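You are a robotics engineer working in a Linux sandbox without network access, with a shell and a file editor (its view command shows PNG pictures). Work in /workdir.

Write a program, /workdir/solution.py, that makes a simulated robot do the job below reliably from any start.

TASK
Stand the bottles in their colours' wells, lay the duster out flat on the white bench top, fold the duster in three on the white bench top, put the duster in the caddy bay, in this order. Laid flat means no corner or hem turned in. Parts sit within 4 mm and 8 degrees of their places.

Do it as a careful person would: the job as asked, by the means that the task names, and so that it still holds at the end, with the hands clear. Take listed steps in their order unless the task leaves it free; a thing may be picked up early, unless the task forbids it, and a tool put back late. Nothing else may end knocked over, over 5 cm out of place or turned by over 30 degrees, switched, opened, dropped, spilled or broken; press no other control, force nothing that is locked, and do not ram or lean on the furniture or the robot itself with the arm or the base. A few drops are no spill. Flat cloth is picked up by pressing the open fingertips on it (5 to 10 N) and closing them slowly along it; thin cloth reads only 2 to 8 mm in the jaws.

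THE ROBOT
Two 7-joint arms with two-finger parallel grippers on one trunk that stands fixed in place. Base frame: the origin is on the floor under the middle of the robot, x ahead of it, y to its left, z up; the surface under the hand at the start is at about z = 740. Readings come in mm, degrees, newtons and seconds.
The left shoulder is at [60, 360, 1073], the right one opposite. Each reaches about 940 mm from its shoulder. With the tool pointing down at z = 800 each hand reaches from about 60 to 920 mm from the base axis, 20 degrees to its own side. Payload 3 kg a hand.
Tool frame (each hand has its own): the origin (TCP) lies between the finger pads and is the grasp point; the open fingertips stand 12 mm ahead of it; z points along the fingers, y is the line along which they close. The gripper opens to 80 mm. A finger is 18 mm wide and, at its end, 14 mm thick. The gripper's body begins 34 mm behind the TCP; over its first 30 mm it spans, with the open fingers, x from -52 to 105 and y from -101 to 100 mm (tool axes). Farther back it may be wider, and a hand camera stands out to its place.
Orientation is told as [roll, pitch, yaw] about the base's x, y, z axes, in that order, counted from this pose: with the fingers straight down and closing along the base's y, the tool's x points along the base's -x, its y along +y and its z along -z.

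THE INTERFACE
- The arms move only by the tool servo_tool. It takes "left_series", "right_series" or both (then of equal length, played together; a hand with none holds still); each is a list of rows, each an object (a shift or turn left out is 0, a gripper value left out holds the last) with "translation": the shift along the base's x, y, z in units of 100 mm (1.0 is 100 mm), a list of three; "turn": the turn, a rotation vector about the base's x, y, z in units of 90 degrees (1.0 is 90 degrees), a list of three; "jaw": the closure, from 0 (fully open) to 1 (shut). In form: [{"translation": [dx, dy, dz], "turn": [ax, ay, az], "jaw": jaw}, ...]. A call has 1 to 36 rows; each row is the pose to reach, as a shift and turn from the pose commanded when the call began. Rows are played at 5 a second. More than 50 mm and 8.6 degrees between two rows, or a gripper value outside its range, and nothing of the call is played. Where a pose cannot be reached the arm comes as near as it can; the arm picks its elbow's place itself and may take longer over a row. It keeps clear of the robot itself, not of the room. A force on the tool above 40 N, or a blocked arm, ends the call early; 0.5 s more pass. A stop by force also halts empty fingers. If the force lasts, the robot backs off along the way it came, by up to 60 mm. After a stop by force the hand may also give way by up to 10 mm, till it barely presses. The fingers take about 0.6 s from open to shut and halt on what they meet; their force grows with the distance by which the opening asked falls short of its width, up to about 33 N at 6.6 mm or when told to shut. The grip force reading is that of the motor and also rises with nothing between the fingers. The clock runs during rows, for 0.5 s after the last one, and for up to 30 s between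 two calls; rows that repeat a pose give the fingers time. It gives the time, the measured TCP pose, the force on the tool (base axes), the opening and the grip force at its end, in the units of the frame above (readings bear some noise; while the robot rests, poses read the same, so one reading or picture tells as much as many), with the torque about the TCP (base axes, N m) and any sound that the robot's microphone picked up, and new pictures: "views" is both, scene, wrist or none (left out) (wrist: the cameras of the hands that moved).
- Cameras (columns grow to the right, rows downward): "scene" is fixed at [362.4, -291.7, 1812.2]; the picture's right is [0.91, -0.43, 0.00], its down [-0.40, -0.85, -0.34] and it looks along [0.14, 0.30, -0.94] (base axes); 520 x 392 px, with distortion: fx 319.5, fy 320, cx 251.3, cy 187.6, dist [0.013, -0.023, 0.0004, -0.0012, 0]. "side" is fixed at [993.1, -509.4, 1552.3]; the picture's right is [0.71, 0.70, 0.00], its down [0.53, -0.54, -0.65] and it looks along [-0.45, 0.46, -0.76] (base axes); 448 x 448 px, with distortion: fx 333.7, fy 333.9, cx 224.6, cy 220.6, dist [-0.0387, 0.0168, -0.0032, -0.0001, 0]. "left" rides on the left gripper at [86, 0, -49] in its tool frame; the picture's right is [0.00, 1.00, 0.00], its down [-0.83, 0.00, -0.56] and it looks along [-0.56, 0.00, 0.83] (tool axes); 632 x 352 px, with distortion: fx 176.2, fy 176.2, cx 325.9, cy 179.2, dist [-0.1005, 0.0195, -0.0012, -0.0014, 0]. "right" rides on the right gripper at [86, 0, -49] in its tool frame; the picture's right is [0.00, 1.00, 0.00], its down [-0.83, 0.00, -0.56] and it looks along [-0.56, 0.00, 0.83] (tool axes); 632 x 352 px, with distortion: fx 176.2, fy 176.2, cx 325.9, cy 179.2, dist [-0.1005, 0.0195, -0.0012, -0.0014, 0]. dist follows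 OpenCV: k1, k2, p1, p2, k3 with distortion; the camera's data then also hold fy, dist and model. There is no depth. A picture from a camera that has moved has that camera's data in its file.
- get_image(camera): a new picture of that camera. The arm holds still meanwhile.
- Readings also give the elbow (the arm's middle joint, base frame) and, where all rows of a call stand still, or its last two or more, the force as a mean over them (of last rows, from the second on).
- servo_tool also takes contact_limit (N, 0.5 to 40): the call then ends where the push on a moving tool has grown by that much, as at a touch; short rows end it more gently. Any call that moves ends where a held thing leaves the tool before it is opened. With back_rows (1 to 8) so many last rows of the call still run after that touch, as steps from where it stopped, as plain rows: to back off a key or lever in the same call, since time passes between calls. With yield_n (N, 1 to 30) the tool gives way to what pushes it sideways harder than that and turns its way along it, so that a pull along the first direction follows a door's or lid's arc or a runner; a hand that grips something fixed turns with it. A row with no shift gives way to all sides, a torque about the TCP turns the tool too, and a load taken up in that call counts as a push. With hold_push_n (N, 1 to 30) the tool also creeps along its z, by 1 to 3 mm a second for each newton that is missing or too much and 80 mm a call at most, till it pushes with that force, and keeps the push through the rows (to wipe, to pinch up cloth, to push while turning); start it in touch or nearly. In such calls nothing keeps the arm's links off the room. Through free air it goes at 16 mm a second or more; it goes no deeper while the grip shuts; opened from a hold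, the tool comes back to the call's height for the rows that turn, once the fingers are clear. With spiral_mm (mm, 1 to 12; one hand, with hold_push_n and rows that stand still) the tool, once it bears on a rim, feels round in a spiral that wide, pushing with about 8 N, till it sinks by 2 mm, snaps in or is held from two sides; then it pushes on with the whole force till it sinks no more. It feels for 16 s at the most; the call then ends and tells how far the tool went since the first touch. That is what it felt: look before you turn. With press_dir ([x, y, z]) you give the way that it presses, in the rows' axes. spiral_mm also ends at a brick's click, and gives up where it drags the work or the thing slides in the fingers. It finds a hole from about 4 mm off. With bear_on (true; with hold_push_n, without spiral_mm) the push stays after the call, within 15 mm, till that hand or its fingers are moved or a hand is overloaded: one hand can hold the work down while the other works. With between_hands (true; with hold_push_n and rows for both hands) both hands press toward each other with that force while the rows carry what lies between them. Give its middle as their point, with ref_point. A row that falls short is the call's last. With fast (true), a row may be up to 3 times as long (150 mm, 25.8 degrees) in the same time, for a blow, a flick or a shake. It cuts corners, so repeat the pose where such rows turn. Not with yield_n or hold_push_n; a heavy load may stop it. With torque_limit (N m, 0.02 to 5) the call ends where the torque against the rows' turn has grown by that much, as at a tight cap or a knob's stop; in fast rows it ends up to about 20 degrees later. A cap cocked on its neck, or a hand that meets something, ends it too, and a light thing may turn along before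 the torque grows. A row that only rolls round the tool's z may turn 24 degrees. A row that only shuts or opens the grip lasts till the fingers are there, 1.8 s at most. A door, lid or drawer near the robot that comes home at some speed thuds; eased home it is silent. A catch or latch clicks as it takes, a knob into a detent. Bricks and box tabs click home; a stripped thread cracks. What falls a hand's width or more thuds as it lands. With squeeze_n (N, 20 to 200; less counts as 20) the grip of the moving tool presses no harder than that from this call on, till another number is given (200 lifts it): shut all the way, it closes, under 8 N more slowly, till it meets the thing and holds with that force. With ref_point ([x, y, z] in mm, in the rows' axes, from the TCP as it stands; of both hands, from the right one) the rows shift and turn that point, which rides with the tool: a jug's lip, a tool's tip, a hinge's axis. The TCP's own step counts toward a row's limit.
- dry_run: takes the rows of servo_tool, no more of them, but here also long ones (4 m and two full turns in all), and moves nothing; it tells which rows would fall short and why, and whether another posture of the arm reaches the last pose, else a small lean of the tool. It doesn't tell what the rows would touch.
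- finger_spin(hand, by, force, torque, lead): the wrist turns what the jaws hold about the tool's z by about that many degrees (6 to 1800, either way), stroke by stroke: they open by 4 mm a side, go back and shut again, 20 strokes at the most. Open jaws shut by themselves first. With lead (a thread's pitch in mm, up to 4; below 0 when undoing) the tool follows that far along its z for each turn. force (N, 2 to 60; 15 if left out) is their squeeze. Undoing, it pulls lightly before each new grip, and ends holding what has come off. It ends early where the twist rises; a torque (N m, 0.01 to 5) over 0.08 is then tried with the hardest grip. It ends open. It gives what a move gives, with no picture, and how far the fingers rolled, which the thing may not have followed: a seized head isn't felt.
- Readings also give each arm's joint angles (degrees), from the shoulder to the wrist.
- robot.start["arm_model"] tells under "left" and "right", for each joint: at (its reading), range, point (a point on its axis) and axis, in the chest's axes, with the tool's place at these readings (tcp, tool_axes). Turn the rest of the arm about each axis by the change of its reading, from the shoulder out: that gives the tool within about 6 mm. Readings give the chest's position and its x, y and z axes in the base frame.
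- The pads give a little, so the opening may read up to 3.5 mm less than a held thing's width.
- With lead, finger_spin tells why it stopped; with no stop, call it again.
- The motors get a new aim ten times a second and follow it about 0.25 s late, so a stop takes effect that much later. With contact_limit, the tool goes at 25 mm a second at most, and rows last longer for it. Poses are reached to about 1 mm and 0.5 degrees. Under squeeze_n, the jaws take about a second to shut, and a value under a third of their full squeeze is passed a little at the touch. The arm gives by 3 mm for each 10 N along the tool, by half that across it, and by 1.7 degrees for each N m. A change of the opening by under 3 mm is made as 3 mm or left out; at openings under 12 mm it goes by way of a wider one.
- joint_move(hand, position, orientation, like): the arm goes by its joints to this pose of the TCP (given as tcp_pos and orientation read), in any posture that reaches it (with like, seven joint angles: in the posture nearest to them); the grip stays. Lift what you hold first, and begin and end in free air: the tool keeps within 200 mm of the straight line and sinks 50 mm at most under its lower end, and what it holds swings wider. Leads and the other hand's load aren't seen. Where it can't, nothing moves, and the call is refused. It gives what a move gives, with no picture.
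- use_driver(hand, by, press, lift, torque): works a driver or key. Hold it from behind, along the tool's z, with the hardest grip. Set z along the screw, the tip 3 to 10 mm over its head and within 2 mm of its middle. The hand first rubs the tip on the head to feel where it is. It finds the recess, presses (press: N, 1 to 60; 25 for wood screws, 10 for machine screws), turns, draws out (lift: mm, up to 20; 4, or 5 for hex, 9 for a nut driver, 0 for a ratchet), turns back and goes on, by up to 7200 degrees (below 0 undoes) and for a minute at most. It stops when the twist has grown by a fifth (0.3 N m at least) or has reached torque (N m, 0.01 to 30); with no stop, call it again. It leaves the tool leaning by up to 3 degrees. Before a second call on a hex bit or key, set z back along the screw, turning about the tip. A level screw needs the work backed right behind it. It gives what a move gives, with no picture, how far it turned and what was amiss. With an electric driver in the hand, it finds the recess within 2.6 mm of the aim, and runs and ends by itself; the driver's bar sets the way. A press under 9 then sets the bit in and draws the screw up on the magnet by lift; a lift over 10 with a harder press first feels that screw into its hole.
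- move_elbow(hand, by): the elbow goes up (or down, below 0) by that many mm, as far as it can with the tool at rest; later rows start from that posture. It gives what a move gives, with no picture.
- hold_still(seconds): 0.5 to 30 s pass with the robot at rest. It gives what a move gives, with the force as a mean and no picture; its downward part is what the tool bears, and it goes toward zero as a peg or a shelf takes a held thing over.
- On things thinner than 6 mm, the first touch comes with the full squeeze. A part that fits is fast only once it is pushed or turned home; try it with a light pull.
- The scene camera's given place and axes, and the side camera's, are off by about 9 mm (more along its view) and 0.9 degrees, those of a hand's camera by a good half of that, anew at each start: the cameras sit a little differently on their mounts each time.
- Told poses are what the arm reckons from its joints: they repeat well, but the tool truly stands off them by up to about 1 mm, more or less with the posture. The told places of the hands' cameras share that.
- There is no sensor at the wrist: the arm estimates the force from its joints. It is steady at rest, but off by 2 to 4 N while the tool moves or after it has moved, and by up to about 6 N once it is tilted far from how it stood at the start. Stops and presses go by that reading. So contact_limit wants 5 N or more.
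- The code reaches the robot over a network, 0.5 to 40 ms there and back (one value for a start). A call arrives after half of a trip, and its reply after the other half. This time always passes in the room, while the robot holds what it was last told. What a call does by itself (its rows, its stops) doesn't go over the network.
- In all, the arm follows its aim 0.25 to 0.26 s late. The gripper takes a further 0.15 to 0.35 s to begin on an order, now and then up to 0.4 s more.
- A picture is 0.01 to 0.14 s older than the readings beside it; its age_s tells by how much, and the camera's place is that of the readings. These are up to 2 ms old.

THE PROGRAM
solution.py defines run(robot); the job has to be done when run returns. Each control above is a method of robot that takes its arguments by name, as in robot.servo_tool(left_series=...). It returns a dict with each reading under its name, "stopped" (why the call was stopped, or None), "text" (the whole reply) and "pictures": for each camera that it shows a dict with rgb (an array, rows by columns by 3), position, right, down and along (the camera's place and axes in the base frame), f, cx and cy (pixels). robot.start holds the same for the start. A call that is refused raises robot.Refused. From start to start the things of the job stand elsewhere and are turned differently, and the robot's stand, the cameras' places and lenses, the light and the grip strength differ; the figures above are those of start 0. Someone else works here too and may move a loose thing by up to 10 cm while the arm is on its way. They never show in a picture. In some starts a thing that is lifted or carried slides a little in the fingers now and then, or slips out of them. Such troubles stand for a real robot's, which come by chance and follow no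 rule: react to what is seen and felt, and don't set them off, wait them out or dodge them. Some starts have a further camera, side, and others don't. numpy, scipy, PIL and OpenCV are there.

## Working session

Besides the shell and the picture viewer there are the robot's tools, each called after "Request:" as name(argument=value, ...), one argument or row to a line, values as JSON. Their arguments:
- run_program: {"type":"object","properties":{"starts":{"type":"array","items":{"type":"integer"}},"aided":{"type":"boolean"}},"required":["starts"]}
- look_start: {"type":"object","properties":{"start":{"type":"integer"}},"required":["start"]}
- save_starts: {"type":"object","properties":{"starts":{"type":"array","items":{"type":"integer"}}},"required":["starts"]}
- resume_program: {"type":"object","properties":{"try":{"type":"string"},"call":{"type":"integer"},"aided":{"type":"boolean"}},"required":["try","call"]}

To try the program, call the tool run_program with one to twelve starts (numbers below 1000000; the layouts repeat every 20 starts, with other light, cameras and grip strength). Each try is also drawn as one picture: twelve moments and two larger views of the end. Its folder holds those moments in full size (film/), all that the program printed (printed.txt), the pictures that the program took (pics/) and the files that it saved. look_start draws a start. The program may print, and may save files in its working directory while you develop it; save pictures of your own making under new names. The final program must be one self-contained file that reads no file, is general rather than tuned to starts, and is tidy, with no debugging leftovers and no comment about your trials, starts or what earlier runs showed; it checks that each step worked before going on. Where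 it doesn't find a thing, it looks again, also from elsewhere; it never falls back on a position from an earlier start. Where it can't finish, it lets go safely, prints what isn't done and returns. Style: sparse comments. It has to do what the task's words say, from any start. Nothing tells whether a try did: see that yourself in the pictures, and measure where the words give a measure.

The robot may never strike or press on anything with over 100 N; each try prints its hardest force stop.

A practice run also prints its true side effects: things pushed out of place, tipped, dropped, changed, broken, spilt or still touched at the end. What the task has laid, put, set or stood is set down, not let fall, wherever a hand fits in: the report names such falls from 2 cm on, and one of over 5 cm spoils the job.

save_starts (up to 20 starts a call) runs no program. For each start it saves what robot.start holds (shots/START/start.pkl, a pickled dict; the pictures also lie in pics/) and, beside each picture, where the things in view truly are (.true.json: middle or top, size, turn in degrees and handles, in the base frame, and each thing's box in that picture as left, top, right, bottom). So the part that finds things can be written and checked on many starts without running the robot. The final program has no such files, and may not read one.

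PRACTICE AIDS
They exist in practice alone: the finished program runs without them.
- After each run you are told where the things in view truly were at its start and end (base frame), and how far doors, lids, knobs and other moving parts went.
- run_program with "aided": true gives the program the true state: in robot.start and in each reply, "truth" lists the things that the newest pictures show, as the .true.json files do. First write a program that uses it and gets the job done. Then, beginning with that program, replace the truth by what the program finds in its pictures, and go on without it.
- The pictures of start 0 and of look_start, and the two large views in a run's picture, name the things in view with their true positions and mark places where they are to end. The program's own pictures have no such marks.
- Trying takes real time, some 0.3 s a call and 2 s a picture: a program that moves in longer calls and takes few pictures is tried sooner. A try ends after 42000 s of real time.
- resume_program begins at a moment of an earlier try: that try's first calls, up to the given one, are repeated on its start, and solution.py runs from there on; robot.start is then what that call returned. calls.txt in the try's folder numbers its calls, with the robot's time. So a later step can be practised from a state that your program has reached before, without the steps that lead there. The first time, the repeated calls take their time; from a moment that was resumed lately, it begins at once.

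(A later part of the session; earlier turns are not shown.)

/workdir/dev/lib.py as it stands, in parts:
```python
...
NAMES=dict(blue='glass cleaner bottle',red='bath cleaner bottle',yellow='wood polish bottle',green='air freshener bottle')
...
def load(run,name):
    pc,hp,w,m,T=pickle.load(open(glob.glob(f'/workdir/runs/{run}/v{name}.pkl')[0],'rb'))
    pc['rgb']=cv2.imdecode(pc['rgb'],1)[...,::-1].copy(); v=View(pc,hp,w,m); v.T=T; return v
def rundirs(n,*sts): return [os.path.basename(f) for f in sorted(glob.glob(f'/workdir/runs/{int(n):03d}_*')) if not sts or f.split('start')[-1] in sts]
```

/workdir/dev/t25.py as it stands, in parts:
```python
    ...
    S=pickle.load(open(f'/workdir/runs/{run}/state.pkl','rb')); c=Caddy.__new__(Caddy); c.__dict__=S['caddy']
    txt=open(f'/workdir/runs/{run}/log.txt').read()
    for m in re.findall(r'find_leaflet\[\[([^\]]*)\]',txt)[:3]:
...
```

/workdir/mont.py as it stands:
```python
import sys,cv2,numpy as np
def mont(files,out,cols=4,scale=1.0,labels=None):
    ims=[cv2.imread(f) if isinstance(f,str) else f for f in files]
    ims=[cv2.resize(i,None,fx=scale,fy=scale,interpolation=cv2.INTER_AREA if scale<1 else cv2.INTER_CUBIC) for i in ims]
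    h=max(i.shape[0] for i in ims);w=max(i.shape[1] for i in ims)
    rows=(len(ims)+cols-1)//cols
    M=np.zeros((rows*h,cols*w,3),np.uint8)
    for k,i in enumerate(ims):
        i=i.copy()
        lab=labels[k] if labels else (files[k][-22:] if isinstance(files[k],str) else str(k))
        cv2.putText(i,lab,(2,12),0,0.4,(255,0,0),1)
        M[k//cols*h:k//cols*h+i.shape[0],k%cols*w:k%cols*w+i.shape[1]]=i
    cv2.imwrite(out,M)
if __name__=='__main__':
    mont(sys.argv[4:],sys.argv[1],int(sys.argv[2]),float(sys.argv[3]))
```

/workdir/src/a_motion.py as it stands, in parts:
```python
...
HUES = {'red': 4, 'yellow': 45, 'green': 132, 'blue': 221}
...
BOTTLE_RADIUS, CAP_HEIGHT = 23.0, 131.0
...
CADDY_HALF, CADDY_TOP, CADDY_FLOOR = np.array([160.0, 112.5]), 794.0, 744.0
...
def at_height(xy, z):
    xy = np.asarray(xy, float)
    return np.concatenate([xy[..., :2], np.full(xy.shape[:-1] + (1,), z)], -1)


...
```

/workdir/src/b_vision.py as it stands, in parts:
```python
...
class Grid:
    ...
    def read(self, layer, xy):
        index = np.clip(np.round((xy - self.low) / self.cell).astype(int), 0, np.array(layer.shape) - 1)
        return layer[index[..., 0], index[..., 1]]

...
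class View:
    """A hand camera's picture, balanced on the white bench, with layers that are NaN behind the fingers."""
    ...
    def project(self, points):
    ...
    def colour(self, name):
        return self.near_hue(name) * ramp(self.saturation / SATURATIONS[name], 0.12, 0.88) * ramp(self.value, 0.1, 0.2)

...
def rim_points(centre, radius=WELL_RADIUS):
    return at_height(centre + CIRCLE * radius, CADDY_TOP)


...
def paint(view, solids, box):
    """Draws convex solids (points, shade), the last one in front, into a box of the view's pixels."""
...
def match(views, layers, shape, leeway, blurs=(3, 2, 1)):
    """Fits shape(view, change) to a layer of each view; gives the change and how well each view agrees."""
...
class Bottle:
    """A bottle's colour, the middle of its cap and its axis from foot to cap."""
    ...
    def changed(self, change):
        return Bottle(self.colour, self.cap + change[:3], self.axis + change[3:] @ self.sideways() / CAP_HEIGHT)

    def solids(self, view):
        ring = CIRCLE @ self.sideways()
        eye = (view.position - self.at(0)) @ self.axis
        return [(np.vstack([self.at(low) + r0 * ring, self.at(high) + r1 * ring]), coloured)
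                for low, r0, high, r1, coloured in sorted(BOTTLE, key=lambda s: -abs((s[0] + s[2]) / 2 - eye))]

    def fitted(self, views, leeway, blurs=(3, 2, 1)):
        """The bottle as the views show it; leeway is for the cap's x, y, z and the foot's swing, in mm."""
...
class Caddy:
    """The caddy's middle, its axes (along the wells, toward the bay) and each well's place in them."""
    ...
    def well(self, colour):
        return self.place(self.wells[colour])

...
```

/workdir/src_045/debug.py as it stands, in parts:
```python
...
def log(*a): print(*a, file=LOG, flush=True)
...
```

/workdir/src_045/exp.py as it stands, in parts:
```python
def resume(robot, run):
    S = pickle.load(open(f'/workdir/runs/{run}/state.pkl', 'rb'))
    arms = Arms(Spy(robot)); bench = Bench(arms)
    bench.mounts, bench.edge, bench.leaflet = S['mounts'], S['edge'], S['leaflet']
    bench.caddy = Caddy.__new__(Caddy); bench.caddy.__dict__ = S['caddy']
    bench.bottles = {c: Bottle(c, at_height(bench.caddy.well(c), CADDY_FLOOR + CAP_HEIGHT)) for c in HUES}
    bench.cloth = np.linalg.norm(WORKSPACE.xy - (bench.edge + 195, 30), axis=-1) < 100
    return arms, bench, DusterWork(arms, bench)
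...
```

```bash
cd /workdir && cat > dev/t40.py <<'EOF'
from lib import *
import re
def surveys(run):
    L=open(f'/workdir/runs/{run}/log.txt').read()
    return [[x[1:].zfill(4) for x in m.split(',')] for m in re.findall(r'find_leaflet\[\[(V\d[^\]]*)\]',L)]
def caddy_of(run):
    S=pickle.load(open(f'/workdir/runs/{run}/state.pkl','rb')); c=Caddy.__new__(Caddy); c.__dict__=S['caddy']; return c
if __name__=='__main__':
  for run in rundirs(46):
    c=caddy_of(run)
    for names in [[f'00{k}{h}' for k in (2,3,4,5) for h in 'lr']]+surveys(run)[:1]:
        V=[load(run,n) for n in names]; T=V[-1].T; out=[]
        S=pickle.load(open(f'/workdir/runs/{run}/state.pkl','rb'))
        V=[View(v.picture,v.hand_pose,80,S['mounts']['left' if n[-1]=='l' else 'right']) for v,n in zip(V,names)]
        for col in HUES:
            b=Bottle(col,at_height(c.well(col),CADDY_FLOOR+CAP_HEIGHT))
            s=NAMES[col] in T and np.linalg.norm(np.array(T[NAMES[col]]['centre'][:2])-c.well(col))<10
            q0=b.fitted(V,(3,3,0,0,0)).quality
            ch,ag=match(V,[v.colour(col) for v in V],lambda v,x:[(rim_points(b.cap[:2]+x[:2]),1)]+b.changed(x).solids(v)[1:],(3,3,0,0,0),(2,1))
            qa=sum(sorted(ag)[-3:])/3
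            L=[cv2.fillConvexPoly(v.colour(col),v.project(rim_points(b.cap[:2],36)).astype(np.int32),np.nan) for v in V]
            ch2,ag=match(V,L,lambda v,x:b.changed(x).solids(v)[1:],(3,3,0,0,0),(2,1))
            out.append(f'{col[0]}{int(s)} {q0:.2f} {qa:.2f}({np.linalg.norm(ch):.0f}) {sum(sorted(ag)[-3:])/3:.2f}({np.linalg.norm(ch2):.0f})')
        print(run[-2:],' | '.join(out))
EOF
cd dev && python t40.py
```

```text
60 r0 0.09 0.21(4) -0.00(18) | y0 0.12 0.45(3) -0.00(10) | g0 0.22 0.30(5) 0.00(14) | b0 0.02 0.13(8) 0.00(9)
60 r1 0.44 0.65(2) 0.74(3) | y1 0.53 0.76(2) 0.80(2) | g1 0.68 0.77(3) 0.65(3) | b1 0.47 0.54(3) 0.61(9)
61 r0 0.21 0.40(5) -0.01(14) | y0 0.19 0.32(7) -0.01(15) | g0 0.19 0.38(3) -0.00(12) | b0 0.04 0.28(7) 0.02(13)
61 r1 0.56 0.72(1) 0.79(3) | y1 0.63 0.73(1) 0.83(2) | g0 0.14 0.36(3) -0.00(12) | b1 0.63 0.71(3) 0.85(5)
62 r0 0.21 0.23(5) -0.00(21) | y0 0.06 0.22(2) -0.00(1) | g0 0.04 0.32(4) 0.00(16) | b0 0.16 0.34(7) -0.00(22)
62 r1 0.60 0.72(2) 0.86(1) | y1 0.58 0.72(1) 0.52(2) | g1 0.57 0.70(2) 0.30(3) | b1 0.60 0.71(2) 0.87(1)
63 r0 0.16 0.27(5) 0.00(14) | y0 0.26 0.29(5) -0.00(15) | g0 0.07 0.29(3) 0.00(23) | b0 0.05 0.42(6) 0.01(20)
63 r1 0.68 0.74(3) 0.85(3) | y1 0.60 0.72(2) 0.30(2) | g1 0.60 0.75(2) 0.62(3) | b1 0.61 0.70(3) 0.93(3)
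64 r0 0.16 0.27(4) 0.00(14) | y0 0.08 0.39(6) -0.00(19) | g0 0.22 0.30(5) -0.00(13) | b0 0.16 0.28(9) 0.00(10)
64 r1 0.59 0.73(2) 0.92(1) | y1 0.59 0.72(3) 0.92(2) | g1 0.68 0.77(3) 0.92(2) | b1 0.65 0.68(2) 0.91(1)
65 r0 0.18 0.20(7) 0.00(15) | y0 0.14 0.28(7) 0.00(22) | g0 0.16 0.23(6) 0.00(20) | b0 0.10 0.31(6) 0.01(12)
65 r1 0.62 0.74(2) 0.91(1) | y0 0.16 0.31(8) 0.00(22) | g1 0.69 0.76(1) 0.93(1) | b0 0.11 0.30(5) 0.00(10)
66 r0 0.19 0.28(6) 0.00(22) | y0 0.14 0.13(8) 0.00(21) | g0 0.08 0.37(2) 0.00(3) | b0 0.12 0.22(7) 0.01(15)
66 r1 0.62 0.75(1) 0.91(1) | y1 0.65 0.72(0) 0.91(1) | g1 0.65 0.81(1) 0.62(1) | b1 0.65 0.71(1) 0.94(2)
67 r0 0.26 0.37(6) -0.00(15) | y0 0.21 0.42(8) -0.00(15) | g0 0.21 0.37(3) -0.00(12) | b0 0.04 0.28(8) 0.03(15)
67 r1 0.59 0.75(2) 0.88(1) | y1 0.65 0.73(1) 0.87(2) | g0 0.13 0.37(1) 0.00(6) | b1 0.63 0.74(1) 0.90(2)
68 r0 0.16 0.23(6) 0.01(10) | y0 0.15 0.27(4) -0.00(13) | g0 0.15 0.33(3) 0.00(9) | b0 0.15 0.13(7) -0.00(2)
68 r0 0.17 0.23(6) 0.00(10) | y0 0.17 0.27(4) -0.00(10) | g0 0.42 0.34(3) 0.00(10) | b1 0.61 0.72(3) 0.93(2)
69 r0 0.07 0.27(4) 0.00(6) | y0 0.14 0.33(3) 0.00(14) | g0 0.10 0.28(3) 0.00(24) | b0 0.09 0.32(6) 0.02(3)
69 r1 0.69 0.75(1) 0.62(1) | y1 0.62 0.74(2) 0.61(2) | g1 0.67 0.82(1) 0.63(1) | b1 0.60 0.72(1) 0.93(1)
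97 r0 0.08 0.30(8) 0.00(21) | y0 0.15 0.22(6) 0.00(19) | g0 0.16 0.34(3) -0.00(6) | b0 0.11 0.15(5) 0.01(16)
97 r1 0.59 0.75(3) 0.91(2) | y1 0.61 0.72(2) 0.90(1) | g1 0.64 0.77(1) 0.89(0) | b1 0.66 0.72(1) 0.93(2)
99 r0 0.02 0.36(6) 0.00(22) | y0 0.22 0.20(6) -0.00(20) | g0 0.04 0.35(5) 0.00(12) | b0 0.14 0.26(6) 0.00(16)
99 r1 0.66 0.72(2) 0.89(2) | y1 0.64 0.72(1) 0.88(1) | g1 0.65 0.79(1) 0.62(1) | b1 0.63 0.71(2) 0.91(1)
```

```bash
cd /workdir && cat > dev/t41.py <<'EOF'
from t40 import *
def qc(V,col,c,blurs=(2,1)):
    b=Bottle(col,at_height(c.well(col),CADDY_FLOOR+CAP_HEIGHT))
    box=(np.zeros(2,int),np.array(V[0].value.shape[::-1]))
    L=[np.where(paint(v,[(rim_points(b.cap[:2],36),1)]+[(p,0) for p,_ in b.solids(v)[1:]],box)>0.5,np.nan,v.colour(col)) for v in V]
    ch,ag=match(V,L,lambda v,x:b.changed(x).solids(v)[1:],(3,3,0,0,0),blurs)
    return sum(sorted(ag)[-3:])/min(3,len(V)),np.linalg.norm(ch)
for run in rundirs(46):
    c=caddy_of(run)
    for names in [[f'00{k}{h}' for k in (2,3,4,5) for h in 'lr']]+surveys(run)[:1]:
        V=[load(run,n) for n in names]; T=V[-1].T; out=[]
        S=pickle.load(open(f'/workdir/runs/{run}/state.pkl','rb'))
        V=[View(v.picture,v.hand_pose,80,S['mounts']['left' if n[-1]=='l' else 'right']) for v,n in zip(V,names)]
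        for col in HUES:
            s=NAMES[col] in T and np.linalg.norm(np.array(T[NAMES[col]]['centre'][:2])-c.well(col))<10
            out.append(f'{col[0]}{int(s)} %.2f(%.0f)'%qc(V,col,c))
        print(run[-2:],' | '.join(out),end='  ')
    L=open(f'/workdir/runs/{run}/log.txt').read()
    print([ '%.2f'%qc([load(run,n.zfill(4))],col,c)[0] for n,col in re.findall(r'fitted\[\[V(\d+r)\],\[3,3,0,0,0\]\] -> <(\w+)',L)[:4]])
EOF
cd dev && python t41.py
```

```text
60 r0 0.16(10) | y0 0.33(8) | g0 0.23(9) | b0 0.13(13)  60 r1 0.80(1) | y1 0.90(2) | g1 0.90(3) | b1 0.64(6)  ['0.84', '0.88', '0.80', '0.79']
61 r0 0.47(17) | y0 0.49(18) | g0 0.28(11) | b0 0.34(17)  61 r1 0.84(2) | y1 0.89(1) | g0 0.27(10) | b1 0.84(3)  ['0.86', '0.80', '0.78', '0.91']
62 r0 0.18(16) | y0 0.16(4) | g0 0.16(16) | b0 0.30(19)  62 r1 0.85(1) | y1 0.84(1) | g1 0.87(1) | b1 0.87(1)  ['0.82', '0.85', '0.77', '0.85']
63 r0 0.20(10) | y0 0.12(14) | g0 0.18(19) | b0 0.21(10)  63 r1 0.88(3) | y1 0.84(2) | g1 0.88(3) | b1 0.91(2)  ['0.77', '0.79', '0.83', '0.84']
64 r0 0.18(9) | y0 0.27(9) | g0 0.26(8) | b0 0.15(14)  64 r1 0.89(1) | y1 0.91(2) | g1 0.91(2) | b1 0.91(1)  ['0.85', '0.80', '0.78', '0.85']
65 r0 0.07(11) | y0 0.34(19) | g0 0.24(17) | b0 0.14(7)  65 r1 0.89(1) | y0 0.34(19) | g1 0.91(1) | b0 0.17(5)  ['0.77', '0.88', '0.85', '0.75']
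66 r0 0.34(19) | y0 0.29(21) | g0 0.19(4) | b0 0.17(13)  66 r1 0.90(1) | y1 0.92(1) | g1 0.93(1) | b1 0.93(2)  ['0.83', '0.86', '0.87', '0.80']
67 r0 0.52(18) | y0 0.48(18) | g0 0.28(10) | b0 0.35(18)  67 r1 0.87(0) | y1 0.89(1) | g0 0.20(5) | b1 0.90(1)  ['0.80', '0.79', '0.85', '0.85']
68 r0 0.17(10) | y0 0.26(8) | g0 0.33(2) | b0 0.19(15)  68 r0 0.18(9) | y0 0.26(7) | g0 0.33(1) | b1 0.92(2)  ['0.87', '0.89', '0.79', '0.79']
69 r0 0.37(11) | y0 0.13(10) | g0 0.11(10) | b0 0.26(14)  69 r1 0.90(1) | y1 0.91(2) | g1 0.91(1) | b1 0.93(1)  ['0.84', '0.83', '0.81', '0.89']
97 r0 0.35(21) | y0 0.28(16) | g0 0.11(5) | b0 0.00(11)  97 r1 0.88(2) | y1 0.91(1) | g1 0.90(0) | b1 0.92(1)  ['0.79', '0.84', '0.84', '0.86']
99 r0 0.19(13) | y0 0.17(15) | g0 0.12(11) | b0 0.19(13)  99 r1 0.88(1) | y1 0.90(0) | g1 0.90(1) | b1 0.91(1)  ['0.90', '0.83', '0.78', '0.85']
```

```bash
cd /workdir && cat > bl.sh <<'EOF'
#!/bin/bash
# bl.sh run from to
awk "/^ *#$2 /,/^ *#$3 /" runs/$1/log.txt | grep -v -e fit_well -e find_leaflet -e ' l[0-9]* \[.* r[0-9]* \[' -e 'fitted\[\[V[0-9]*l,V[0-9]*r' -e 'TRUE duster' -e 'route' -e free_spot -e 'follow\[' -e 'dry {}' | sed 's/^ *//; s/  */ /g; s/\[ /[/g; s/\. / /g; s/\.\]/]/g; s/\.0,/,/g; s/\.0\]/]/g; s/-0\b/0/g; s/ t=[0-9.]*//; s/the force on the tool//; s/; the commanded.*//; s/\(\[V[0-9]*[lr]\),[^]]*\]/\1..]/' | cut -c1-190
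EOF
chmod +x bl.sh; ./bl.sh 046_start62 145 190; echo; ./bl.sh 046_start69 103 122
```

```text
follow -> True
find_bottle[[V142l..],red] -> <red [564 -253.1 797.7] ax[18.7 52.9] q=0.83>
advance[<red [564 -253.1 797.7] ax[18.7 52.9] q=0.83>]
stand_up[<red [564 -253.1 797.7] ax[18.7 52.9] q=0.83>]
#146 l7 [430.8 460 1079.7][0 0 0] F[-2 1 -1] w=79.7 q3=0 
#147 r7 [544.3 -359 928.6][0 10 0] F[0 0 1] w=76.1 q3=7 
#148 r6 [544.2 -259.1 927.4][0 10 0] F[0 1 0] w=76.1 q3=12 
fitted[[V147r..],[30,30,20,40,30]] -> <red [567.6 -254 790.9] ax[19.8 53.1] q=0.78>
can_swing[right,<red [567.6 -254 790.9] ax[19.8 53.1] q=0.78>]
can_swing -> False
make_room[right,<red [567.6 -254 790.9] ax[19.8 53.1] q=0.78>]
can_swing[right,<red [441.4 -81.5 763 ] ax[49.6 -28.6] q=0.00>]
can_swing -> True
lay_at[right,<red [567.6 -254 790.9] ax[19.8 53.1] q=0.78>,<red [441.4 -81.5 763 ] ax[49.6 -28.6] q=0.00>,[561.9 -295.1 788.9 249.6 4.2 0 ],90,-1]
#150 dry {'right hand would fall short': 'row 10, 11 (row 10: joint 2, 7 at its end (1 is at the shoulder); short by 75.0 mm and 27.0 degrees; another posture of the arm reaches the last pos
lay_at -> False
can_swing[right,<red [437.4 -62.5 763 ] ax[49.6 28.6] q=0.00>]
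#151 dry {'right hand would fall short': "row 10, 11, 12 (row 10: the arm would meet the robot's body; short by 18.0 mm and 8.0 degrees; no clear posture reaches the last pose from here; it 
can_swing -> False
can_swing[right,<red [423 -52 763] ax[57.3 0 ] q=0.00>]
can_swing -> True
lay_at[right,<red [567.6 -254 790.9] ax[19.8 53.1] q=0.78>,<red [423 -52 763] ax[57.3 0 ] q=0.00>,[561.9 -295.1 788.9 249.6 4.2 0 ],90,-1]
#154 r22 [555.8 -282.9 934.2][162 6 0] F[0 0 2] w=76.1 q3=16 
#155 r12 [561.8 -294.6 938.3][-110 4 0] F[-1 1 0] w=76.1 q3=86 
#156 r36 [562.1 -295.6 798.6][-111 4 0] F[0 0 0] w=76.1 q3=62 
#157 r4 [561.9 -295.1 789.6][-110 4 0] F[0 0 0] w=76.1 q3=61 
#158 r1 [561.7 -295.3 789.6][-109 4 0] F[-1 -1 1] w=56.4 q3=61 
!! Retry in grip:935 call 158
let_go[]
#159 r1 [561.7 -295.2 789.6][-110 4 0] F[-1 0 0] w=78.2 q3=61 
#160 r8 [560.5 -297.7 937 ][-110 4 0] F[0 0 0] w=78.2 q3=88 
survey[]
#161 r24 [480.5 -386.3 1061.3][95 2 0] F[0 1 1] w=78.2 q3=127 
#162 r13 [429.7 -439.8 1080.6][0 0 0] F[0 0 1] w=78.2 q3=134 
#163 
TRUE glass cleaner bottle [540, -424, 822] 0 
TRUE bath cleaner bottle [551, -306, 783] 78 
TRUE wood polish bottle [385, -423, 822] 0 
TRUE air freshener bottle [308, -422, 822] 0 
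TRUE caddy [425, -349, 767] 0 
follow -> True
find_bottle[[V165l..],red] -> <red [566.1 -254 797.6] ax[18.4 53 ] q=0.84>
advance[<red [566.1 -254 797.6] ax[18.4 53 ] q=0.84>]
stand_up[<red [566.1 -254 797.6] ax[18.4 53 ] q=0.84>]
#169 l7 [431.2 460 1080 ][0 0 0] F[-1 -1 0] w=79.7 q3=5 
#170 r7 [547.3 -360.7 928.2][0 10 0] F[0 0 0] w=78.2 q3=3 
#171 r6 [546.1 -259.9 928.4][0 10 0] F[-1 1 2] w=78.2 q3=8 
fitted[[V170r..],[30,30,20,40,30]] -> <red [569 -254.6 791.8] ax[19.1 53.3] q=0.78>
can_swing[right,<red [569 -254.6 791.8] ax[19.1 53.3] q=0.78>]
can_swing -> False
make_room[right,<red [569 -254.6 791.8] ax[19.1 53.3] q=0.78>]
can_swing[right,<red [449.4 -85.5 763 ] ax[49.6 -28.6] q=0.00>]
can_swing -> True
lay_at[right,<red [569 -254.6 791.8] ax[19.1 53.3] q=0.78>,<red [449.4 -85.5 763 ] ax[49.6 -28.6] q=0.00>,[557.2 -314.4 786.5 250.3 4.4 0 ],70,-1]
#173 dry {'right hand would fall short': 'row 10, 11 (row 10: joint 2, 7 at its end (1 is at the shoulder); short by 78.0 mm and 26.0 degrees; another posture of the arm reaches the last pos
lay_at -> False
lay_at[right,<red [569 -254.6 791.8] ax[19.1 53.3] q=0.78>,<red [449.4 -85.5 763 ] ax[49.6 -28.6] q=0.00>,[563.8 -295.8 789.5 250.3 4.4 0 ],90,-1]
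#174 dry {'right hand would fall short': 'row 10, 11 (row 10: joint 7 at its end (1 is at the shoulder); short by 73.0 mm and 27.0 degrees; another posture of the arm reaches the last pose)'
lay_at -> False
can_swing[right,<red [437.4 -62.5 763 ] ax[49.6 28.6] q=0.00>]
#175 dry {'right hand would fall short': "row 10, 11, 12 (row 10: the arm would meet the robot's body; short by 18.0 mm and 8.0 degrees; no clear posture reaches the last pose from here; it 
can_swing -> False
can_swing[right,<red [423 -44 763] ax[57.3 0 ] q=0.00>]
can_swing -> True
lay_at[right,<red [569 -254.6 791.8] ax[19.1 53.3] q=0.78>,<red [423 -44 763] ax[57.3 0 ] q=0.00>,[557.2 -314.4 786.5 250.3 4.4 0 ],70,-1]
#178 r22 [553.5 -294.9 934.1][162 7 0] F[0 1 -1] w=78.2 q3=12 
#179 r12 [556.9 -314 938.1][-110 4 0] F[0 1 0] w=78.2 q3=88 
#180 r36 [557.8 -314.6 799.1][-110 4 0] F[-1 -1 0] w=78.2 q3=66 
#181 r5 [556.6 -314.7 786.4][-110 4 0] F[1 0 0] w=78.2 q3=64 
#182 r1 [556.7 -314.6 786.9][-109 4 0] F[-2 -1 4] w=50.9 q3=64 
#183 r23 [362.1 -43.2 800.8][179 -4 1] F[-3 -2 15] w=0.0 q3=52 
!! Retry in shift:939 call 183
let_go[]
#184 r1 [361.8 -42.5 802.1][179 -4 1] F[-2 2 4] w=54.0 q3=52 
#185 r7 [365.5 -43.3 932.8][179 -5 0] F[-1 1 0] w=54.5 q3=100 
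survey[]
#186 r23 [419.8 -375.1 1071.4][30 -1 0] F[-2 0 1] w=54.5 q3=138 
#187 r4 [428.9 -440 1079.9][0 0 0] F[-1 0 1] w=54.5 q3=134 
#188 

follow -> True
find_bottle[[V100l..],yellow] -> <yellow [561.9 -314.6 766.6] ax[56.7 -7.8] q=0.83>
advance[<yellow [561.9 -314.6 766.6] ax[56.7 -7.8] q=0.83>]
stand_up[<yellow [561.9 -314.6 766.6] ax[56.7 -7.8] q=0.83>]
#104 l7 [430.9 459.6 1081.3][0 0 0] F[1 0 2] w=80.0 q3=-3 
#105 r8 [501 -356.3 928.6][0 10 0] F[0 -1 -1] w=75.8 q3=23 
#106 r6 [501.6 -256 927.6][0 10 0] F[2 -1 0] w=75.8 q3=28 
fitted[[V105r..],[30,30,20,40,30]] -> <yellow [565.3 -310.4 756.4] ax[56.8 -4.2] q=0.88>
can_swing[right,<yellow [565.3 -310.4 756.4] ax[56.8 -4.2] q=0.88>]
can_swing -> False
make_room[right,<yellow [565.3 -310.4 756.4] ax[56.8 -4.2] q=0.88>]
can_swing[right,<yellow [597.5 -122.6 763 ] ax[28.7 49.6] q=0.00>]
can_swing -> True
lay_at[right,<yellow [565.3 -310.4 756.4] ax[56.8 -4.2] q=0.88>,<yellow [597.5 -122.6 763 ] ax[28.7 49.6] q=0.00>,[504.8 -305.9 767.1 -4.3 3.1 0 ],70,1]
#109 r2 [505.3 -305.9 937.7][-4 3 0] F[0 -1 -2] w=75.8 q3=25 
#110 r36 [504.4 -306.4 789.7][-4 3 0] F[1 -2 -1] w=75.8 q3=18 
#111 r9 [505.5 -305.5 767.5][-5 3 0] F[1 -1 -2] w=75.8 q3=16 
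#112 r1 [505.4 -306.1 767.4][-3 3 0] F[5 1 -3] w=47.7 q3=16 
#113 r20 [564.3 -173.3 795.9][60 -3 0] F[-10 -1 -2] w=46.4 q3=23 
#114 r19 [563.1 -172.6 789.8][60 -3 0] F[-4 -1 -4] w=46.5 q3=22 stopped in row 4 (right hand):  changed by as much as was asked
#115 r1 [563.1 -172.3 790.2][60 -3 -1] F[3 0 -1] w=68.6 q3=22 
#116 r8 [561.4 -174.4 938.5][60 -3 0] F[1 0 -4] w=68.5 q3=34 
lay_at -> True
advance[<yellow [597.5 -122.6 763 ] ax[28.7 49.6] q=0.00>]
stand_up[<yellow [597.5 -122.6 763 ] ax[28.7 49.6] q=0.00>]
#117 r12 [567.5 -225.4 927.9][0 10 0] F[2 -2 -1] w=75.5 q3=25 
TRUE glass cleaner bottle [781, -198, 822] 0 
TRUE bath cleaner bottle [743, -266, 822] 0 
TRUE wood polish bottle [548, -163, 764] 90 
TRUE air freshener bottle [668, -400, 822] 0 
TRUE caddy [659, -263, 767] 0 
TRUE caddy leaflet [934, -232, 873] 0 
#118 r6 [567 -125 928.2][0 10 0] F[1 -1 0] w=75.5 q3=28 
fitted[[V117r..],[30,30,20,40,30]] -> <yellow [575.4 -117.1 756.5] ax[28.9 49 ] q=0.84>
can_swing[right,<yellow [575.4 -117.1 756.5] ax[28.9 49 ] q=0.84>]
can_swing -> True
#120 r14 [577.4 -114.1 819.9][60 35 0] F[-1 -2 -2] w=63.4 q3=27 
fitted[[V120r],[20,20,0,20,0]] -> <yellow [575.2 -116 756.5] ax[28.1 49.4] q=0.75>
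#121 r13 [577.1 -112.9 804.9][60 35 0] F[1 -3 -1] w=63.6 q3=27 stopped in row 7 (right hand):  changed by as much as was asked
!! Retry in stand_up:1050 call 121
let_go[]
#122 r1 [577.1 -112.9 804.9][60 35 0] F[0 -3 -2] w=79.6 q3=27 
```

```bash
cd /workdir && ./bl.sh 046_start61 284 460 | grep -v -e can_swing -e 'stand_up' -e advance -e make_room -e fitted -e 'lay_at' -e ' dry ' | cut -c1-130 | head -48; echo; ./bl.sh 046_start63 121 170 | grep -v -e can_swing -e 'stand_up' -e advance -e make_room -e fitted -e ' dry ' | cut -c1-170 | head -24;  echo; ./bl.sh 046_start63 235 290 | grep -v -e can_swing -e 'stand_up' -e advance -e make_room -e fitted -e ' dry ' | cut -c1-150 | head -40
```

```text
follow -> True
find_bottle[[V281l..],yellow] -> <yellow [608.2 -214.4 773.1] ax[35.8 44.8] q=0.86>
#285 l7 [429.9 460.2 1079.2][0 0 0] F[1 1 -3] w=80.1 q3=-5 
#286 r7 [570.2 -312.5 929 ][0 10 0] F[2 -1 1] w=75.9 q3=6 
#287 r6 [569.7 -211.5 927.4][0 10 0] F[2 0 -1] w=75.9 q3=10 
roll[right,<yellow [608.8 -215.1 765.4] ax[35.8 44.4] q=0.82>]
#308 r17 [568.6 -273 832.3][-60 0 0] F[1 -1 1] w=0.0 q3=3 
#309 r31 [568.6 -273.5 802.9][-60 0 0] F[0 -1 3] w=0.0 q3=2 stopped in row 27 (right hand):  changed by as much as was asked
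#310 r17 [544.7 -253.9 937.9][-60 0 0] F[1 1 -1] w=0.0 q3=3 
#311 r12 [570.6 -312.6 927.9][0 10 0] F[2 0 0] w=75.9 q3=3 
TRUE wood polish bottle [577, -259, 767] 90 
#312 r6 [570.5 -212 927.9][0 10 0] F[1 0 1] w=75.9 q3=7 
roll[right,<yellow [611 -216.5 765.3] ax[35.9 44.3] q=0.83>]
#333 r21 [570.3 -274.8 833 ][-90 0 0] F[1 0 0] w=0.0 q3=-2 
#334 r32 [570.9 -275 802.4][-90 0 0] F[2 -1 1] w=0.0 q3=-2 stopped in row 28 (right hand):  changed by as much as was asked
#335 r17 [546.5 -255.2 937.5][-90 0 0] F[2 0 1] w=0.0 q3=-2 
#336 r16 [572.6 -313.8 928.4][0 10 0] F[2 0 0] w=76.4 q3=-1 
TRUE wood polish bottle [572, -256, 767] 90 
#337 r6 [573 -213.8 927.6][0 10 0] F[2 -1 0] w=76.4 q3=4 
roll[right,<yellow [607.9 -215 765.2] ax[38 42.6] q=0.83>]
#358 r17 [564.4 -271.4 832.3][-60 0 0] F[1 -1 1] w=0.0 q3=-2 
#359 r32 [565 -270.8 802.4][-60 0 0] F[2 0 2] w=0.0 q3=-2 stopped in row 28 (right hand):  changed by as much as was asked
#360 r17 [541.7 -251.2 937.7][-60 0 0] F[2 0 0] w=0.0 q3=-3 
#361 r12 [567.2 -310.1 928.2][0 10 0] F[2 -1 0] w=76.4 q3=-3 
TRUE wood polish bottle [572, -255, 767] 90 
#362 r6 [567.4 -210.5 927.5][0 10 0] F[1 -1 1] w=76.4 q3=2 
roll[right,<yellow [608.5 -215.4 765.6] ax[38.4 42.2] q=0.82>]
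#383 r17 [565.3 -270.8 833.2][-60 0 0] F[1 -1 1] w=0.0 q3=-4 
#384 r32 [564.9 -270.7 802.6][-60 0 0] F[2 2 2] w=0.0 q3=-4 stopped in row 27 (right hand):  changed by as much as was asked
#385 r18 [541.6 -251.4 938.4][-60 0 0] F[2 0 1] w=0.0 q3=-5 
#386 r12 [567.8 -309.7 927.7][0 10 0] F[2 0 0] w=75.9 q3=-5 
TRUE wood polish bottle [572, -256, 767] 90 
#387 r6 [567.7 -210.3 927.7][0 10 0] F[0 0 -1] w=75.9 q3=-1 
roll[right,<yellow [608.6 -215.5 765.3] ax[38.4 42.2] q=0.82>]
#408 r17 [565.3 -271.5 832.6][-60 0 0] F[2 1 1] w=0.0 q3=-6 
#409 r32 [564.2 -271.7 802.6][-60 0 0] F[3 0 4] w=0.0 q3=-5 stopped in row 28 (right hand):  changed by as much as was asked
#410 r17 [542.8 -250.7 937.9][-60 0 0] F[2 0 0] w=0.0 q3=-7 
#411 r12 [567.4 -310 928.4][0 10 0] F[2 0 0] w=76.2 q3=-7 
TRUE wood polish bottle [573, -255, 767] 90 
#412 r6 [567.8 -210.4 927.2][0 10 0] F[3 -1 -1] w=76.2 q3=-2 
roll[right,<yellow [609.3 -215.6 764.9] ax[38.5 42 ] q=0.82>]
#433 r17 [565.5 -271.3 832.5][-60 0 0] F[2 0 1] w=0.0 q3=-7 
#434 r32 [565.9 -271.4 802.3][-60 0 0] F[1 0 2] w=0.0 q3=-6 stopped in row 30 (right hand):  changed by as much as was asked
#435 r17 [542 -251.2 937.6][-60 0 0] F[3 1 1] w=0.0 q3=-8 
#436 r12 [568.9 -309.8 928 ][0 10 0] F[1 1 1] w=76.2 q3=-8 
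TRUE wood polish bottle [567, -251, 767] 90 
#437 r6 [568.1 -209.7 927.8][0 10 0] F[1 0 0] w=76.2 q3=-3 
#443 r21 [563.6 -242.4 935.6][157 2 0] F[2 2 1] w=76.2 q3=7 

follow -> True
find_bottle[[V118l..],yellow] -> <yellow [606.2 -253.5 760 ] ax[57.1 -1.6] q=0.85>
#122 l7 [429.4 460 1079.4][0 0 0] F[2 0 0] w=80.1 q3=-5 
#123 r7 [545.2 -301.7 928 ][0 10 0] F[-1 -2 -1] w=76.0 q3=31 
#124 r6 [545.4 -201.7 928.2][0 10 0] F[0 -2 -1] w=76.0 q3=34 
lay_at[right,<yellow [608.6 -248.9 756.9] ax[57 0.7] q=0.88>,<yellow [545.5 -54.6 763 ] ax[28.7 49.6] q=0.00>,[547.9 -249.6 767.2 0.7 3 0 ],70,1]
#127 r2 [548.3 -249.9 937.8][1 3 0] F[0 -1 -2] w=76.0 q3=33 
#128 r36 [547.9 -249.9 802.8][1 3 0] F[-2 0 0] w=76.0 q3=25 stopped in row 33 (right hand):  changed by as much as was asked
#129 r1 [547.9 -249.9 802.8][1 3 0] F[-2 0 -1] w=80.1 q3=25 
#130 r7 [549.9 -249.4 937.7][1 3 0] F[-1 -1 0] w=80.1 q3=34 
roll[right,<yellow [608.6 -248.9 756.9] ax[57 0.7] q=0.88>]
#132 r9 [538 -254.6 824.4][0 0 0] F[-1 -1 0] w=0.0 q3=26 
#133 r31 [538.7 -255.2 798.4][0 0 0] F[0 -1 0] w=0.0 q3=24 stopped in row 25 (right hand):  changed by as much as was asked
#134 r17 [537.1 -224.4 937.9][0 0 0] F[0 -1 -1] w=0.0 q3=35 
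lay_at -> True
#135 r5 [548.2 -299.9 927.7][0 10 0] F[-2 -1 0] w=76.3 q3=30 
#136 r6 [547.8 -199 928.4][0 10 0] F[-1 -2 -2] w=76.3 q3=34 
lay_at[right,<yellow [608.6 -249.5 756.7] ax[57 0.7] q=0.88>,<yellow [545.5 -54.6 763 ] ax[28.7 49.6] q=0.00>,[548 -250.2 767 0.7 3 0 ],70,1]
#139 r2 [548.3 -251 937.4][1 3 0] F[-2 -1 -1] w=76.3 q3=32 
#140 r36 [547.7 -249.9 802.5][0 3 0] F[-1 0 1] w=76.3 q3=24 stopped in row 34 (right hand):  changed by as much as was asked
#141 r1 [547.7 -249.9 802.5][0 3 0] F[-1 -1 0] w=80.1 q3=24 
#142 r7 [549.8 -249.8 938.1][0 3 0] F[-2 -1 -1] w=80.1 q3=33 
roll[right,<yellow [608.6 -249.5 756.7] ax[57 0.7] q=0.88>]
#144 r9 [538.4 -254.8 823.5][0 0 0] F[0 0 -1] w=0.0 q3=26 

#235 r4 [556.1 147.9 937.7][60 0 0] F[-1 -1 -1] w=54.1 q3=16 
#236 r17 [430.5 -442.2 927.7][0 10 0] F[-1 0 0] w=76.2 q3=-9 
TRUE bath cleaner bottle [556, 147, 818] 0 
#237 r6 [431 -341.4 928.3][0 10 0] F[-1 -3 -1] w=76.2 q3=-2 
roll[right,<yellow [373.4 -372.6 763.4] ax[-54.4 17.9] q=0.81>]
#239 r10 [439.7 -399.5 826.6][0 0 0] F[-2 -1 -1] w=0.0 q3=-6 
#240 r31 [439.2 -399.3 802.8][0 0 0] F[-1 -2 -1] w=0.0 q3=-5 stopped in row 23 (right hand):  changed by as much as was asked
#241 r18 [448.4 -370.7 937.2][0 0 0] F[-1 -1 -1] w=0.0 q3=-4 
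#242 r5 [430.9 -442.2 928.3][0 10 0] F[-1 -1 -1] w=75.8 q3=-10 
#243 r6 [431.3 -340.6 928.3][0 10 0] F[-1 -2 -1] w=75.8 q3=-2 
roll[right,<yellow [372.7 -373 765.6] ax[-54.5 17.6] q=0.81>]
#245 r10 [439 -400.3 827.8][0 0 0] F[-2 -1 0] w=0.0 q3=-6 
#246 r31 [438.7 -399.6 802.5][0 0 0] F[-1 -1 -1] w=0.0 q3=-5 stopped in row 25 (right hand):  changed by as much as was asked
#247 r17 [438.9 -397.8 802.7][0 0 0] F[-2 0 -2] w=0.0 q3=-5 stopped in row 2 (right hand):  passed its limit at 40 N (the readings are from after the 
#248 r7 [431 -442.3 927.9][0 10 0] F[-1 -1 -1] w=76.3 q3=-10 
TRUE wood polish bottle [425, -390, 767] 90 
#249 r6 [430.9 -341.2 927.9][0 10 0] F[-2 -1 -1] w=76.3 q3=-2 
roll[right,<yellow [373.5 -373.4 764.3] ax[-54.5 17.5] q=0.81>]
#251 r10 [439.4 -400.2 827.7][0 0 0] F[0 -1 0] w=0.0 q3=-7 
#252 r32 [439.4 -399.6 802.8][0 0 0] F[-1 -1 -1] w=0.0 q3=-6 stopped in row 24 (right hand):  changed by as much as was asked
#253 r18 [448.8 -371.4 937.8][0 0 0] F[-1 -1 -2] w=0.0 q3=-6 
#254 r5 [431.1 -441.7 928.3][0 10 0] F[-2 -1 -1] w=75.5 q3=-11 
TRUE wood polish bottle [425, -389, 767] 90 
#255 r6 [431.6 -341.8 928 ][0 10 0] F[-1 -2 -1] w=75.5 q3=-4 
roll[right,<yellow [373.5 -372.9 766.5] ax[-54.6 17.3] q=0.81>]
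#257 r10 [439.9 -399.1 827.8][0 0 0] F[-2 -2 -1] w=0.0 q3=-8 
#258 r31 [440.3 -399.6 802.9][0 0 0] F[-2 -1 1] w=9.9 q3=-6 stopped in row 24 (right hand):  passed its limit at 40 N (the readings are from after th 
#259 r18 [448.1 -370.5 937.6][0 0 0] F[0 -1 -1] w=0.0 q3=-7 
#260 r5 [432.1 -441.3 928.1][0 10 0] F[-1 -1 -1] w=76.2 q3=-13 
TRUE wood polish bottle [425, -390, 767] 90 
#261 r6 [431.3 -340.2 927.7][0 10 0] F[-2 -1 -1] w=76.2 q3=-5 
roll[right,<yellow [373.7 -374.1 764.9] ax[-54.7 16.9] q=0.81>]
#263 r10 [440.6 -400.4 828.2][0 0 0] F[-1 -2 1] w=0.0 q3=-10 
#264 r32 [439.1 -399.9 802.6][0 0 0] F[0 -2 1] w=10.0 q3=-8 stopped in row 25 (right hand):  passed its limit at 48 N (the readings are from after th 
#265 r18 [439.1 -399.8 803 ][0 0 0] F[-2 -1 -1] w=0.0 q3=-8 stopped in row 2 (right hand):  passed its limit at 40 N (the readings are from after the 
#266 r7 [431.6 -442.4 927.8][0 10 0] F[-1 -1 -1] w=76.3 q3=-14 
TRUE wood polish bottle [426, -391, 767] 90 
#267 r6 [432.1 -342 927.7][0 10 0] F[-1 -1 0] w=76.3 q3=-6 
roll[right,<yellow [375 -374.7 763.9] ax[-54.8 16.7] q=0.81>]
#269 r10 [442.3 -400.3 827 ][0 0 0] F[-2 -1 0] w=0.0 q3=-10 
```

```bash
cd /workdir && python -c "
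import pickle
s=pickle.load(open('shots/3/start.pkl','rb'))
for h in ('left','right'):
    m=s['arm_model'][h]; print(h, [j['range'] for j in (m['joints'] if 'joints' in m else m)] if not isinstance(m,dict) or 'joints' in m else m.get('range'))
"; ./bl.sh 046_start61 288 300 | grep -e lay_at.r -e dry | cut -c1-190 | head -8;  ./bl.sh 046_start61 116 130 | cut -c1-170; ./bl.sh 046_start65 58 66; ./bl.sh 046_start67 227 252 | cut -c1-170
```

```text
left [[-164.0, 164.0], [-99.0, 99.0], [-164.0, 164.0], [6.0, 174.0], [-164.0, 164.0], [-33.0, 179.0], [-209.0, 119.0]]
right [[-164.0, 164.0], [-99.0, 99.0], [-164.0, 164.0], [6.0, 174.0], [-164.0, 164.0], [-33.0, 179.0], [-209.0, 119.0]]
lay_at[right,<yellow [608.8 -215.1 765.4] ax[35.8 44.4] q=0.82>,<yellow [565.4 -34.5 763 ] ax[49.6 28.6] q=0.00>,[570.7 -262.3 775.2 231.1 -2.7 0 ],70,-1]
#289 dry {'right hand would fall short': 'row 5, 6, 9, 10 (row 5: joint 2, 7 at its end (1 is at the shoulder); short by 1.0 mm and 11.0 degrees; another posture of the arm reaches the last 
lay_at[right,<yellow [608.8 -215.1 765.4] ax[35.8 44.4] q=0.82>,<yellow [565.4 -34.5 763 ] ax[49.6 28.6] q=0.00>,[563.7 -256.7 775.2 231.1 -2.7 0 ],70,-1]
#290 dry {'right hand would fall short': 'row 5, 6, 9, 10 (row 5: joint 7 at its end (1 is at the shoulder); short by 1.0 mm and 12.0 degrees; another posture of the arm reaches the last pos
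lay_at[right,<yellow [608.8 -215.1 765.4] ax[35.8 44.4] q=0.82>,<yellow [569.5 -6.6 763 ] ax[28.7 49.6] q=0.00>,[570.7 -262.3 775.2 231.1 -2.7 0 ],70,-1]
#292 dry {'right hand would fall short': 'row 5, 6 (row 5: joint 2, 7 at its end (1 is at the shoulder); short by 1.0 mm and 11.0 degrees; another posture of the arm reaches the last pose)'}
lay_at[right,<yellow [608.8 -215.1 765.4] ax[35.8 44.4] q=0.82>,<yellow [569.5 -6.6 763 ] ax[28.7 49.6] q=0.00>,[563.7 -256.7 775.2 231.1 -2.7 0 ],70,-1]
#293 dry {'right hand would fall short': 'row 5, 6 (row 5: joint 7 at its end (1 is at the shoulder); short by 1.0 mm and 12.0 degrees; another posture of the arm reaches the last pose)'}
follow -> True
find_bottle[[V113l..],green] -> <green [441.3 -158.6 762.9] ax[-10.3 -56.3] q=0.92>
advance[<green [441.3 -158.6 762.9] ax[-10.3 -56.3] q=0.92>]
stand_up[<green [441.3 -158.6 762.9] ax[-10.3 -56.3] q=0.92>]
#117 l7 [431.1 459.5 1079.6][0 0 0] F[-1 0 0] w=79.5 q3=-6 
#118 r10 [451.8 -148.5 927.9][0 10 0] F[0 0 0] w=75.9 q3=14 
#119 r6 [453.1 -48.2 928.6][0 10 0] F[1 0 -1] w=75.9 q3=18 
fitted[[V118r..],[30,30,20,40,30]] -> <green [443.5 -157.6 758.8] ax[-9.2 -56.5] q=0.86>
can_swing[right,<green [443.5 -157.6 758.8] ax[-9.2 -56.5] q=0.86>]
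can_swing -> False
make_room[right,<green [443.5 -157.6 758.8] ax[-9.2 -56.5] q=0.86>]
can_swing[right,<green [545.4 -6.5 763 ] ax[49.6 28.6] q=0.00>]
can_swing -> True
lay_at[right,<green [443.5 -157.6 758.8] ax[-9.2 -56.5] q=0.86>,<green [545.4 -6.5 763 ] ax[49.6 28.6] q=0.00>,[453.2 -97.5 766.3 -99.2 1.6 0 ],70,1]
#122 r14 [453.4 -97.4 937.5][-99 2 0] F[1 0 -1] w=75.9 q3=-92 
#123 r36 [453.5 -98.1 788.7][-99 2 0] F[0 0 0] w=75.9 q3=-64 
#124 r9 [453.1 -97.5 767 ][-99 2 0] F[1 0 1] w=75.9 q3=-61 
#125 r1 [453 -97.5 766.6][-99 2 0] F[0 0 1] w=44.5 q3=-61 
#126 r29 [484.3 -50.8 937.9][0 -1 0] F[0 0 -1] w=28.6 q3=-77 stopped in row 20 (right hand): the held thing left the tool
!! Retry in shift:939 call 126
let_go[]
#127 r36 [484.4 -51.3 848.8][0 -1 0] F[0 0 0] w=0.0 q3=-60 
#128 r35 [483.9 -50.6 798.2][0 -1 0] F[1 0 -1] w=0.0 q3=-52 stopped in row 23 (right hand):  changed by as much as was asked
#129 r1 [483.8 -50.4 798.4][0 -1 0] F[1 0 -1] w=54.0 q3=-52 
#130 r7 [483.2 -51 937.7][0 -1 0] F[2 1 -1] w=54.0 q3=-77 
#58 r5 [429.1 -440.1 1080 ][0 0 0] F[0 2 -1] w=54.6 q3=-3 
pick[left,<blue [844.8 174.9 871 ] ax[0 0] q=0.84>,0,0]
#60 l16 [842.9 175.2 928.1][0 0 0] F[0 1 0] w=64.0 q3=-6 
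fitted[[V60l],[20,20,0,0,0],[1]] -> <yellow [819.5 306.4 871 ] ax[0 0] q=0.86>
fitted[[V60l],[20,20,0,0,0],[1]] -> <blue [845.3 173.3 871 ] ax[0 0] q=0.89>
fitted[[V60l],[20,20,0,0,0]] -> <blue [845.3 173.4 871 ] ax[0 0] q=0.90>
#61 l1 [844 173.7 914 ][0 0 0] F[0 0 -2] w=64.0 q3=-5 
#62 l10 [845.4 173.2 870.9][0 0 0] F[0 0 1] w=64.0 q3=-4 
fitted[[V62l],[20,20,0,0,0]] -> <blue [845.9 173.4 871 ] ax[0 0] q=0.87>
#63 l1 [845.3 173.1 870.8][0 0 0] F[0 0 1] w=29.0 q3=-4 
pick -> True
carry[left,blue,[644 24],0]
#64 l10 [846.3 174 877.9][0 0 0] F[0 0 -2] w=29.0 q3=-4 {'left hand out of reach, approached as far as the arm can': 'row 1 (row 1: the arm is stretched; short by 8.0 mm and 0.0 degrees)'}
TRUE glass cleaner bottle [847, 174, 825] 0 
!! Retry in shift:939 call 64
let_go[]
#65 l36 [846.2 173.4 871 ][0 0 0] F[1 0 -2] w=28.8 q3=-1 stopped in row 6 (left hand):  changed by as much as was asked
#66 l1 [846.3 173.4 871.2][0 0 0] F[1 0 1] w=53.8 q3=-1 
#227 r9 [358.7 -266.6 942.7][0 0 0] F[0 -1 0] w=0.0 q3=32 stopped in row 8 (right hand): the held thing left the tool
TRUE glass cleaner bottle [590, -373, 822] 0 
TRUE bath cleaner bottle [513, -372, 822] 0 
TRUE air freshener bottle [358, -236, 789] 73 
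TRUE caddy [475, -299, 767] 0 
!! Retry in shift:939 call 227
let_go[]
#228 r1 [358.7 -266.6 942.6][0 0 0] F[-1 -1 0] w=54.0 q3=32 
#229 r4 [358.9 -266.4 987.9][0 0 0] F[0 0 -2] w=54.0 q3=29 
survey[]
TRUE bath cleaner bottle [514, -372, 822] 0 
follow -> True
find_bottle[[V232l..],green] -> <green [361.4 -184.5 805.9] ax[3.4 56.1] q=0.80>
advance[<green [361.4 -184.5 805.9] ax[3.4 56.1] q=0.80>]
stand_up[<green [361.4 -184.5 805.9] ax[3.4 56.1] q=0.80>]
#236 l7 [429.8 459.5 1079.7][0 0 0] F[-1 -1 1] w=80.0 q3=7 
#237 r10 [357.9 -294.5 927.4][0 10 0] F[-1 0 1] w=76.0 q3=30 
#238 r6 [358 -193.9 928.4][0 10 0] F[-1 -1 0] w=76.0 q3=39 
fitted[[V237r..],[30,30,20,40,30]] -> <green [360.7 -183.8 805 ] ax[3.2 54.9] q=0.83>
can_swing[right,<green [360.7 -183.8 805 ] ax[3.2 54.9] q=0.83>]
can_swing -> False
make_room[right,<green [360.7 -183.8 805 ] ax[3.2 54.9] q=0.83>]
can_swing[right,<green [549.4 -18.5 763 ] ax[49.6 28.6] q=0.00>]
can_swing -> True
lay_at[right,<green [360.7 -183.8 805 ] ax[3.2 54.9] q=0.83>,<green [549.4 -18.5 763 ] ax[49.6 28.6] q=0.00>,[348.4 -241.7 791.9 86.7 -8.1 0 ],70,1]
#241 r12 [348.2 -241.3 938.3][87 -8 0] F[-1 0 1] w=76.0 q3=10 
#242 r36 [348.5 -242.2 801.4][87 -8 0] F[0 -2 2] w=76.0 q3=8 
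#243 r4 [348.4 -241.3 791.7][87 -8 0] F[-1 -1 -1] w=76.0 q3=10 
#244 r1 [348.6 -240.8 791.2][87 -8 0] F[0 0 -5] w=47.6 q3=10 
#245 r19 [497.9 -48 800.3][29 8 0] F[1 2 6] w=44.0 q3=24 
#246 r21 [498.2 -48.3 800.3][29 8 0] F[1 2 0] w=44.0 q3=24 stopped in row 3 (right hand):  changed by as much as was asked
#247 r1 [496.6 -49.8 800.2][29 8 0] F[1 1 -1] w=66.2 q3=24 
#248 r7 [501.6 -46.5 938.3][29 8 0] F[-3 0 0] w=66.0 q3=30 
lay_at -> True
advance[<green [549.4 -18.5 763 ] ax[49.6 28.6] q=0.00>]
stand_up[<green [549.4 -18.5 763 ] ax[49.6 28.6] q=0.00>]
#249 r7 [497.3 -99.1 927.8][0 10 0] F[-1 0 1] w=76.0 q3=27 
TRUE glass cleaner bottle [582, -331, 822] 0 
TRUE bath cleaner bottle [511, -303, 822] 0 
TRUE wood polish bottle [440, -274, 822] 0 
TRUE air freshener bottle [481, 48, 764] 90 
TRUE caddy [502, -221, 767] 0 
#250 r6 [496.2 1 928.4][0 10 0] F[-2 0 1] w=76.0 q3=28 
fitted[[V249r..],[30,30,20,40,30]] -> <green [591 -21 678.2] ax[48.4 28.2] q=0.00>
!! Retry in stand_up:1040 call 250
let_go[]
#251 r1 [496.3 0.8 928 ][0 10 0] F[-2 0 0] w=80.0 q3=28 
#252 r4 [503.5 0.9 972.3][0 10 0] F[-2 0 0] w=80.0 q3=28 
```

```bash
cd /workdir && awk '/^ *#322 /,/^ *#335 /' runs/046_start67/log.txt | grep -e '<red' -e 'TRUE bath' | sed 's/\[\[V[^]]*\]//' | head -14 | cut -c1-150; cd dev; python - <<'EOF'
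from t40 import *
run='046_start67'; names=surveys(run)[-3]; print(names)
V=[load(run,n) for n in names]
im=[v.picture['rgb'][...,::-1] for v in V]
cv2.imwrite('/workdir/v/a.png',np.vstack([np.hstack([im[0],im[2]]),np.hstack([im[3],im[4]])]))
EOF
```

```text
     TRUE bath cleaner bottle [403.0, 142.0, 769.0] 87   
  fitted,[3,3,0,0,0]] -> <red [ 503.  -313.3  875. ] ax[0. 0.] q=0.16>
    fitted,[20,20,0,0,0],[2,1]] -> <red [329.9 158.3 871. ] ax[0. 0.] q=0.15>
    fitted,[20,20,0,0,0],[2,1]] -> <red [455.2 109.5 871. ] ax[0. 0.] q=0.21>
    fitted,[20,20,0,0,0],[2,1]] -> <red [402.8 145.9 871. ] ax[0. 0.] q=0.18>
    fitted,[30,30,20,40,30]] -> <red [327.2 176.  865.1] ax[-7.1 19.8] q=0.12>
    fitted,[30,30,20,40,30]] -> <red [450.8 111.5 860. ] ax[ -0.7 -11.9] q=0.19>
    fitted,[30,30,20,40,30]] -> <red [360.7 176.3 774. ] ax[-42.6  38.3] q=0.33>
    fitted,[30,30,20,40,30]] -> <red [335.6 120.5 762.1] ax[-55.6  10.4] q=0.28>
    fitted,[30,30,20,40,30]] -> <red [425.1 209.1 777.4] ax[-5.9 56.9] q=0.28>
    fitted,[30,30,20,40,30]] -> <red [453.7  92.7 784.8] ax[ 54.4 -14.7] q=0.26>
  fitted,[3,3,0,0,0]] -> <red [ 507.1 -306.8  875. ] ax[0. 0.] q=0.27>
    fitted,[20,20,0,0,0],[2,1]] -> <red [341.1 157.1 871. ] ax[0. 0.] q=0.20>
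    fitted,[20,20,0,0,0],[2,1]] -> <red [333.6 206.7 871. ] ax[0. 0.] q=0.26>
['329l', '329r', '330l', '330r', '331l', '331r', '332l', '332r']
```

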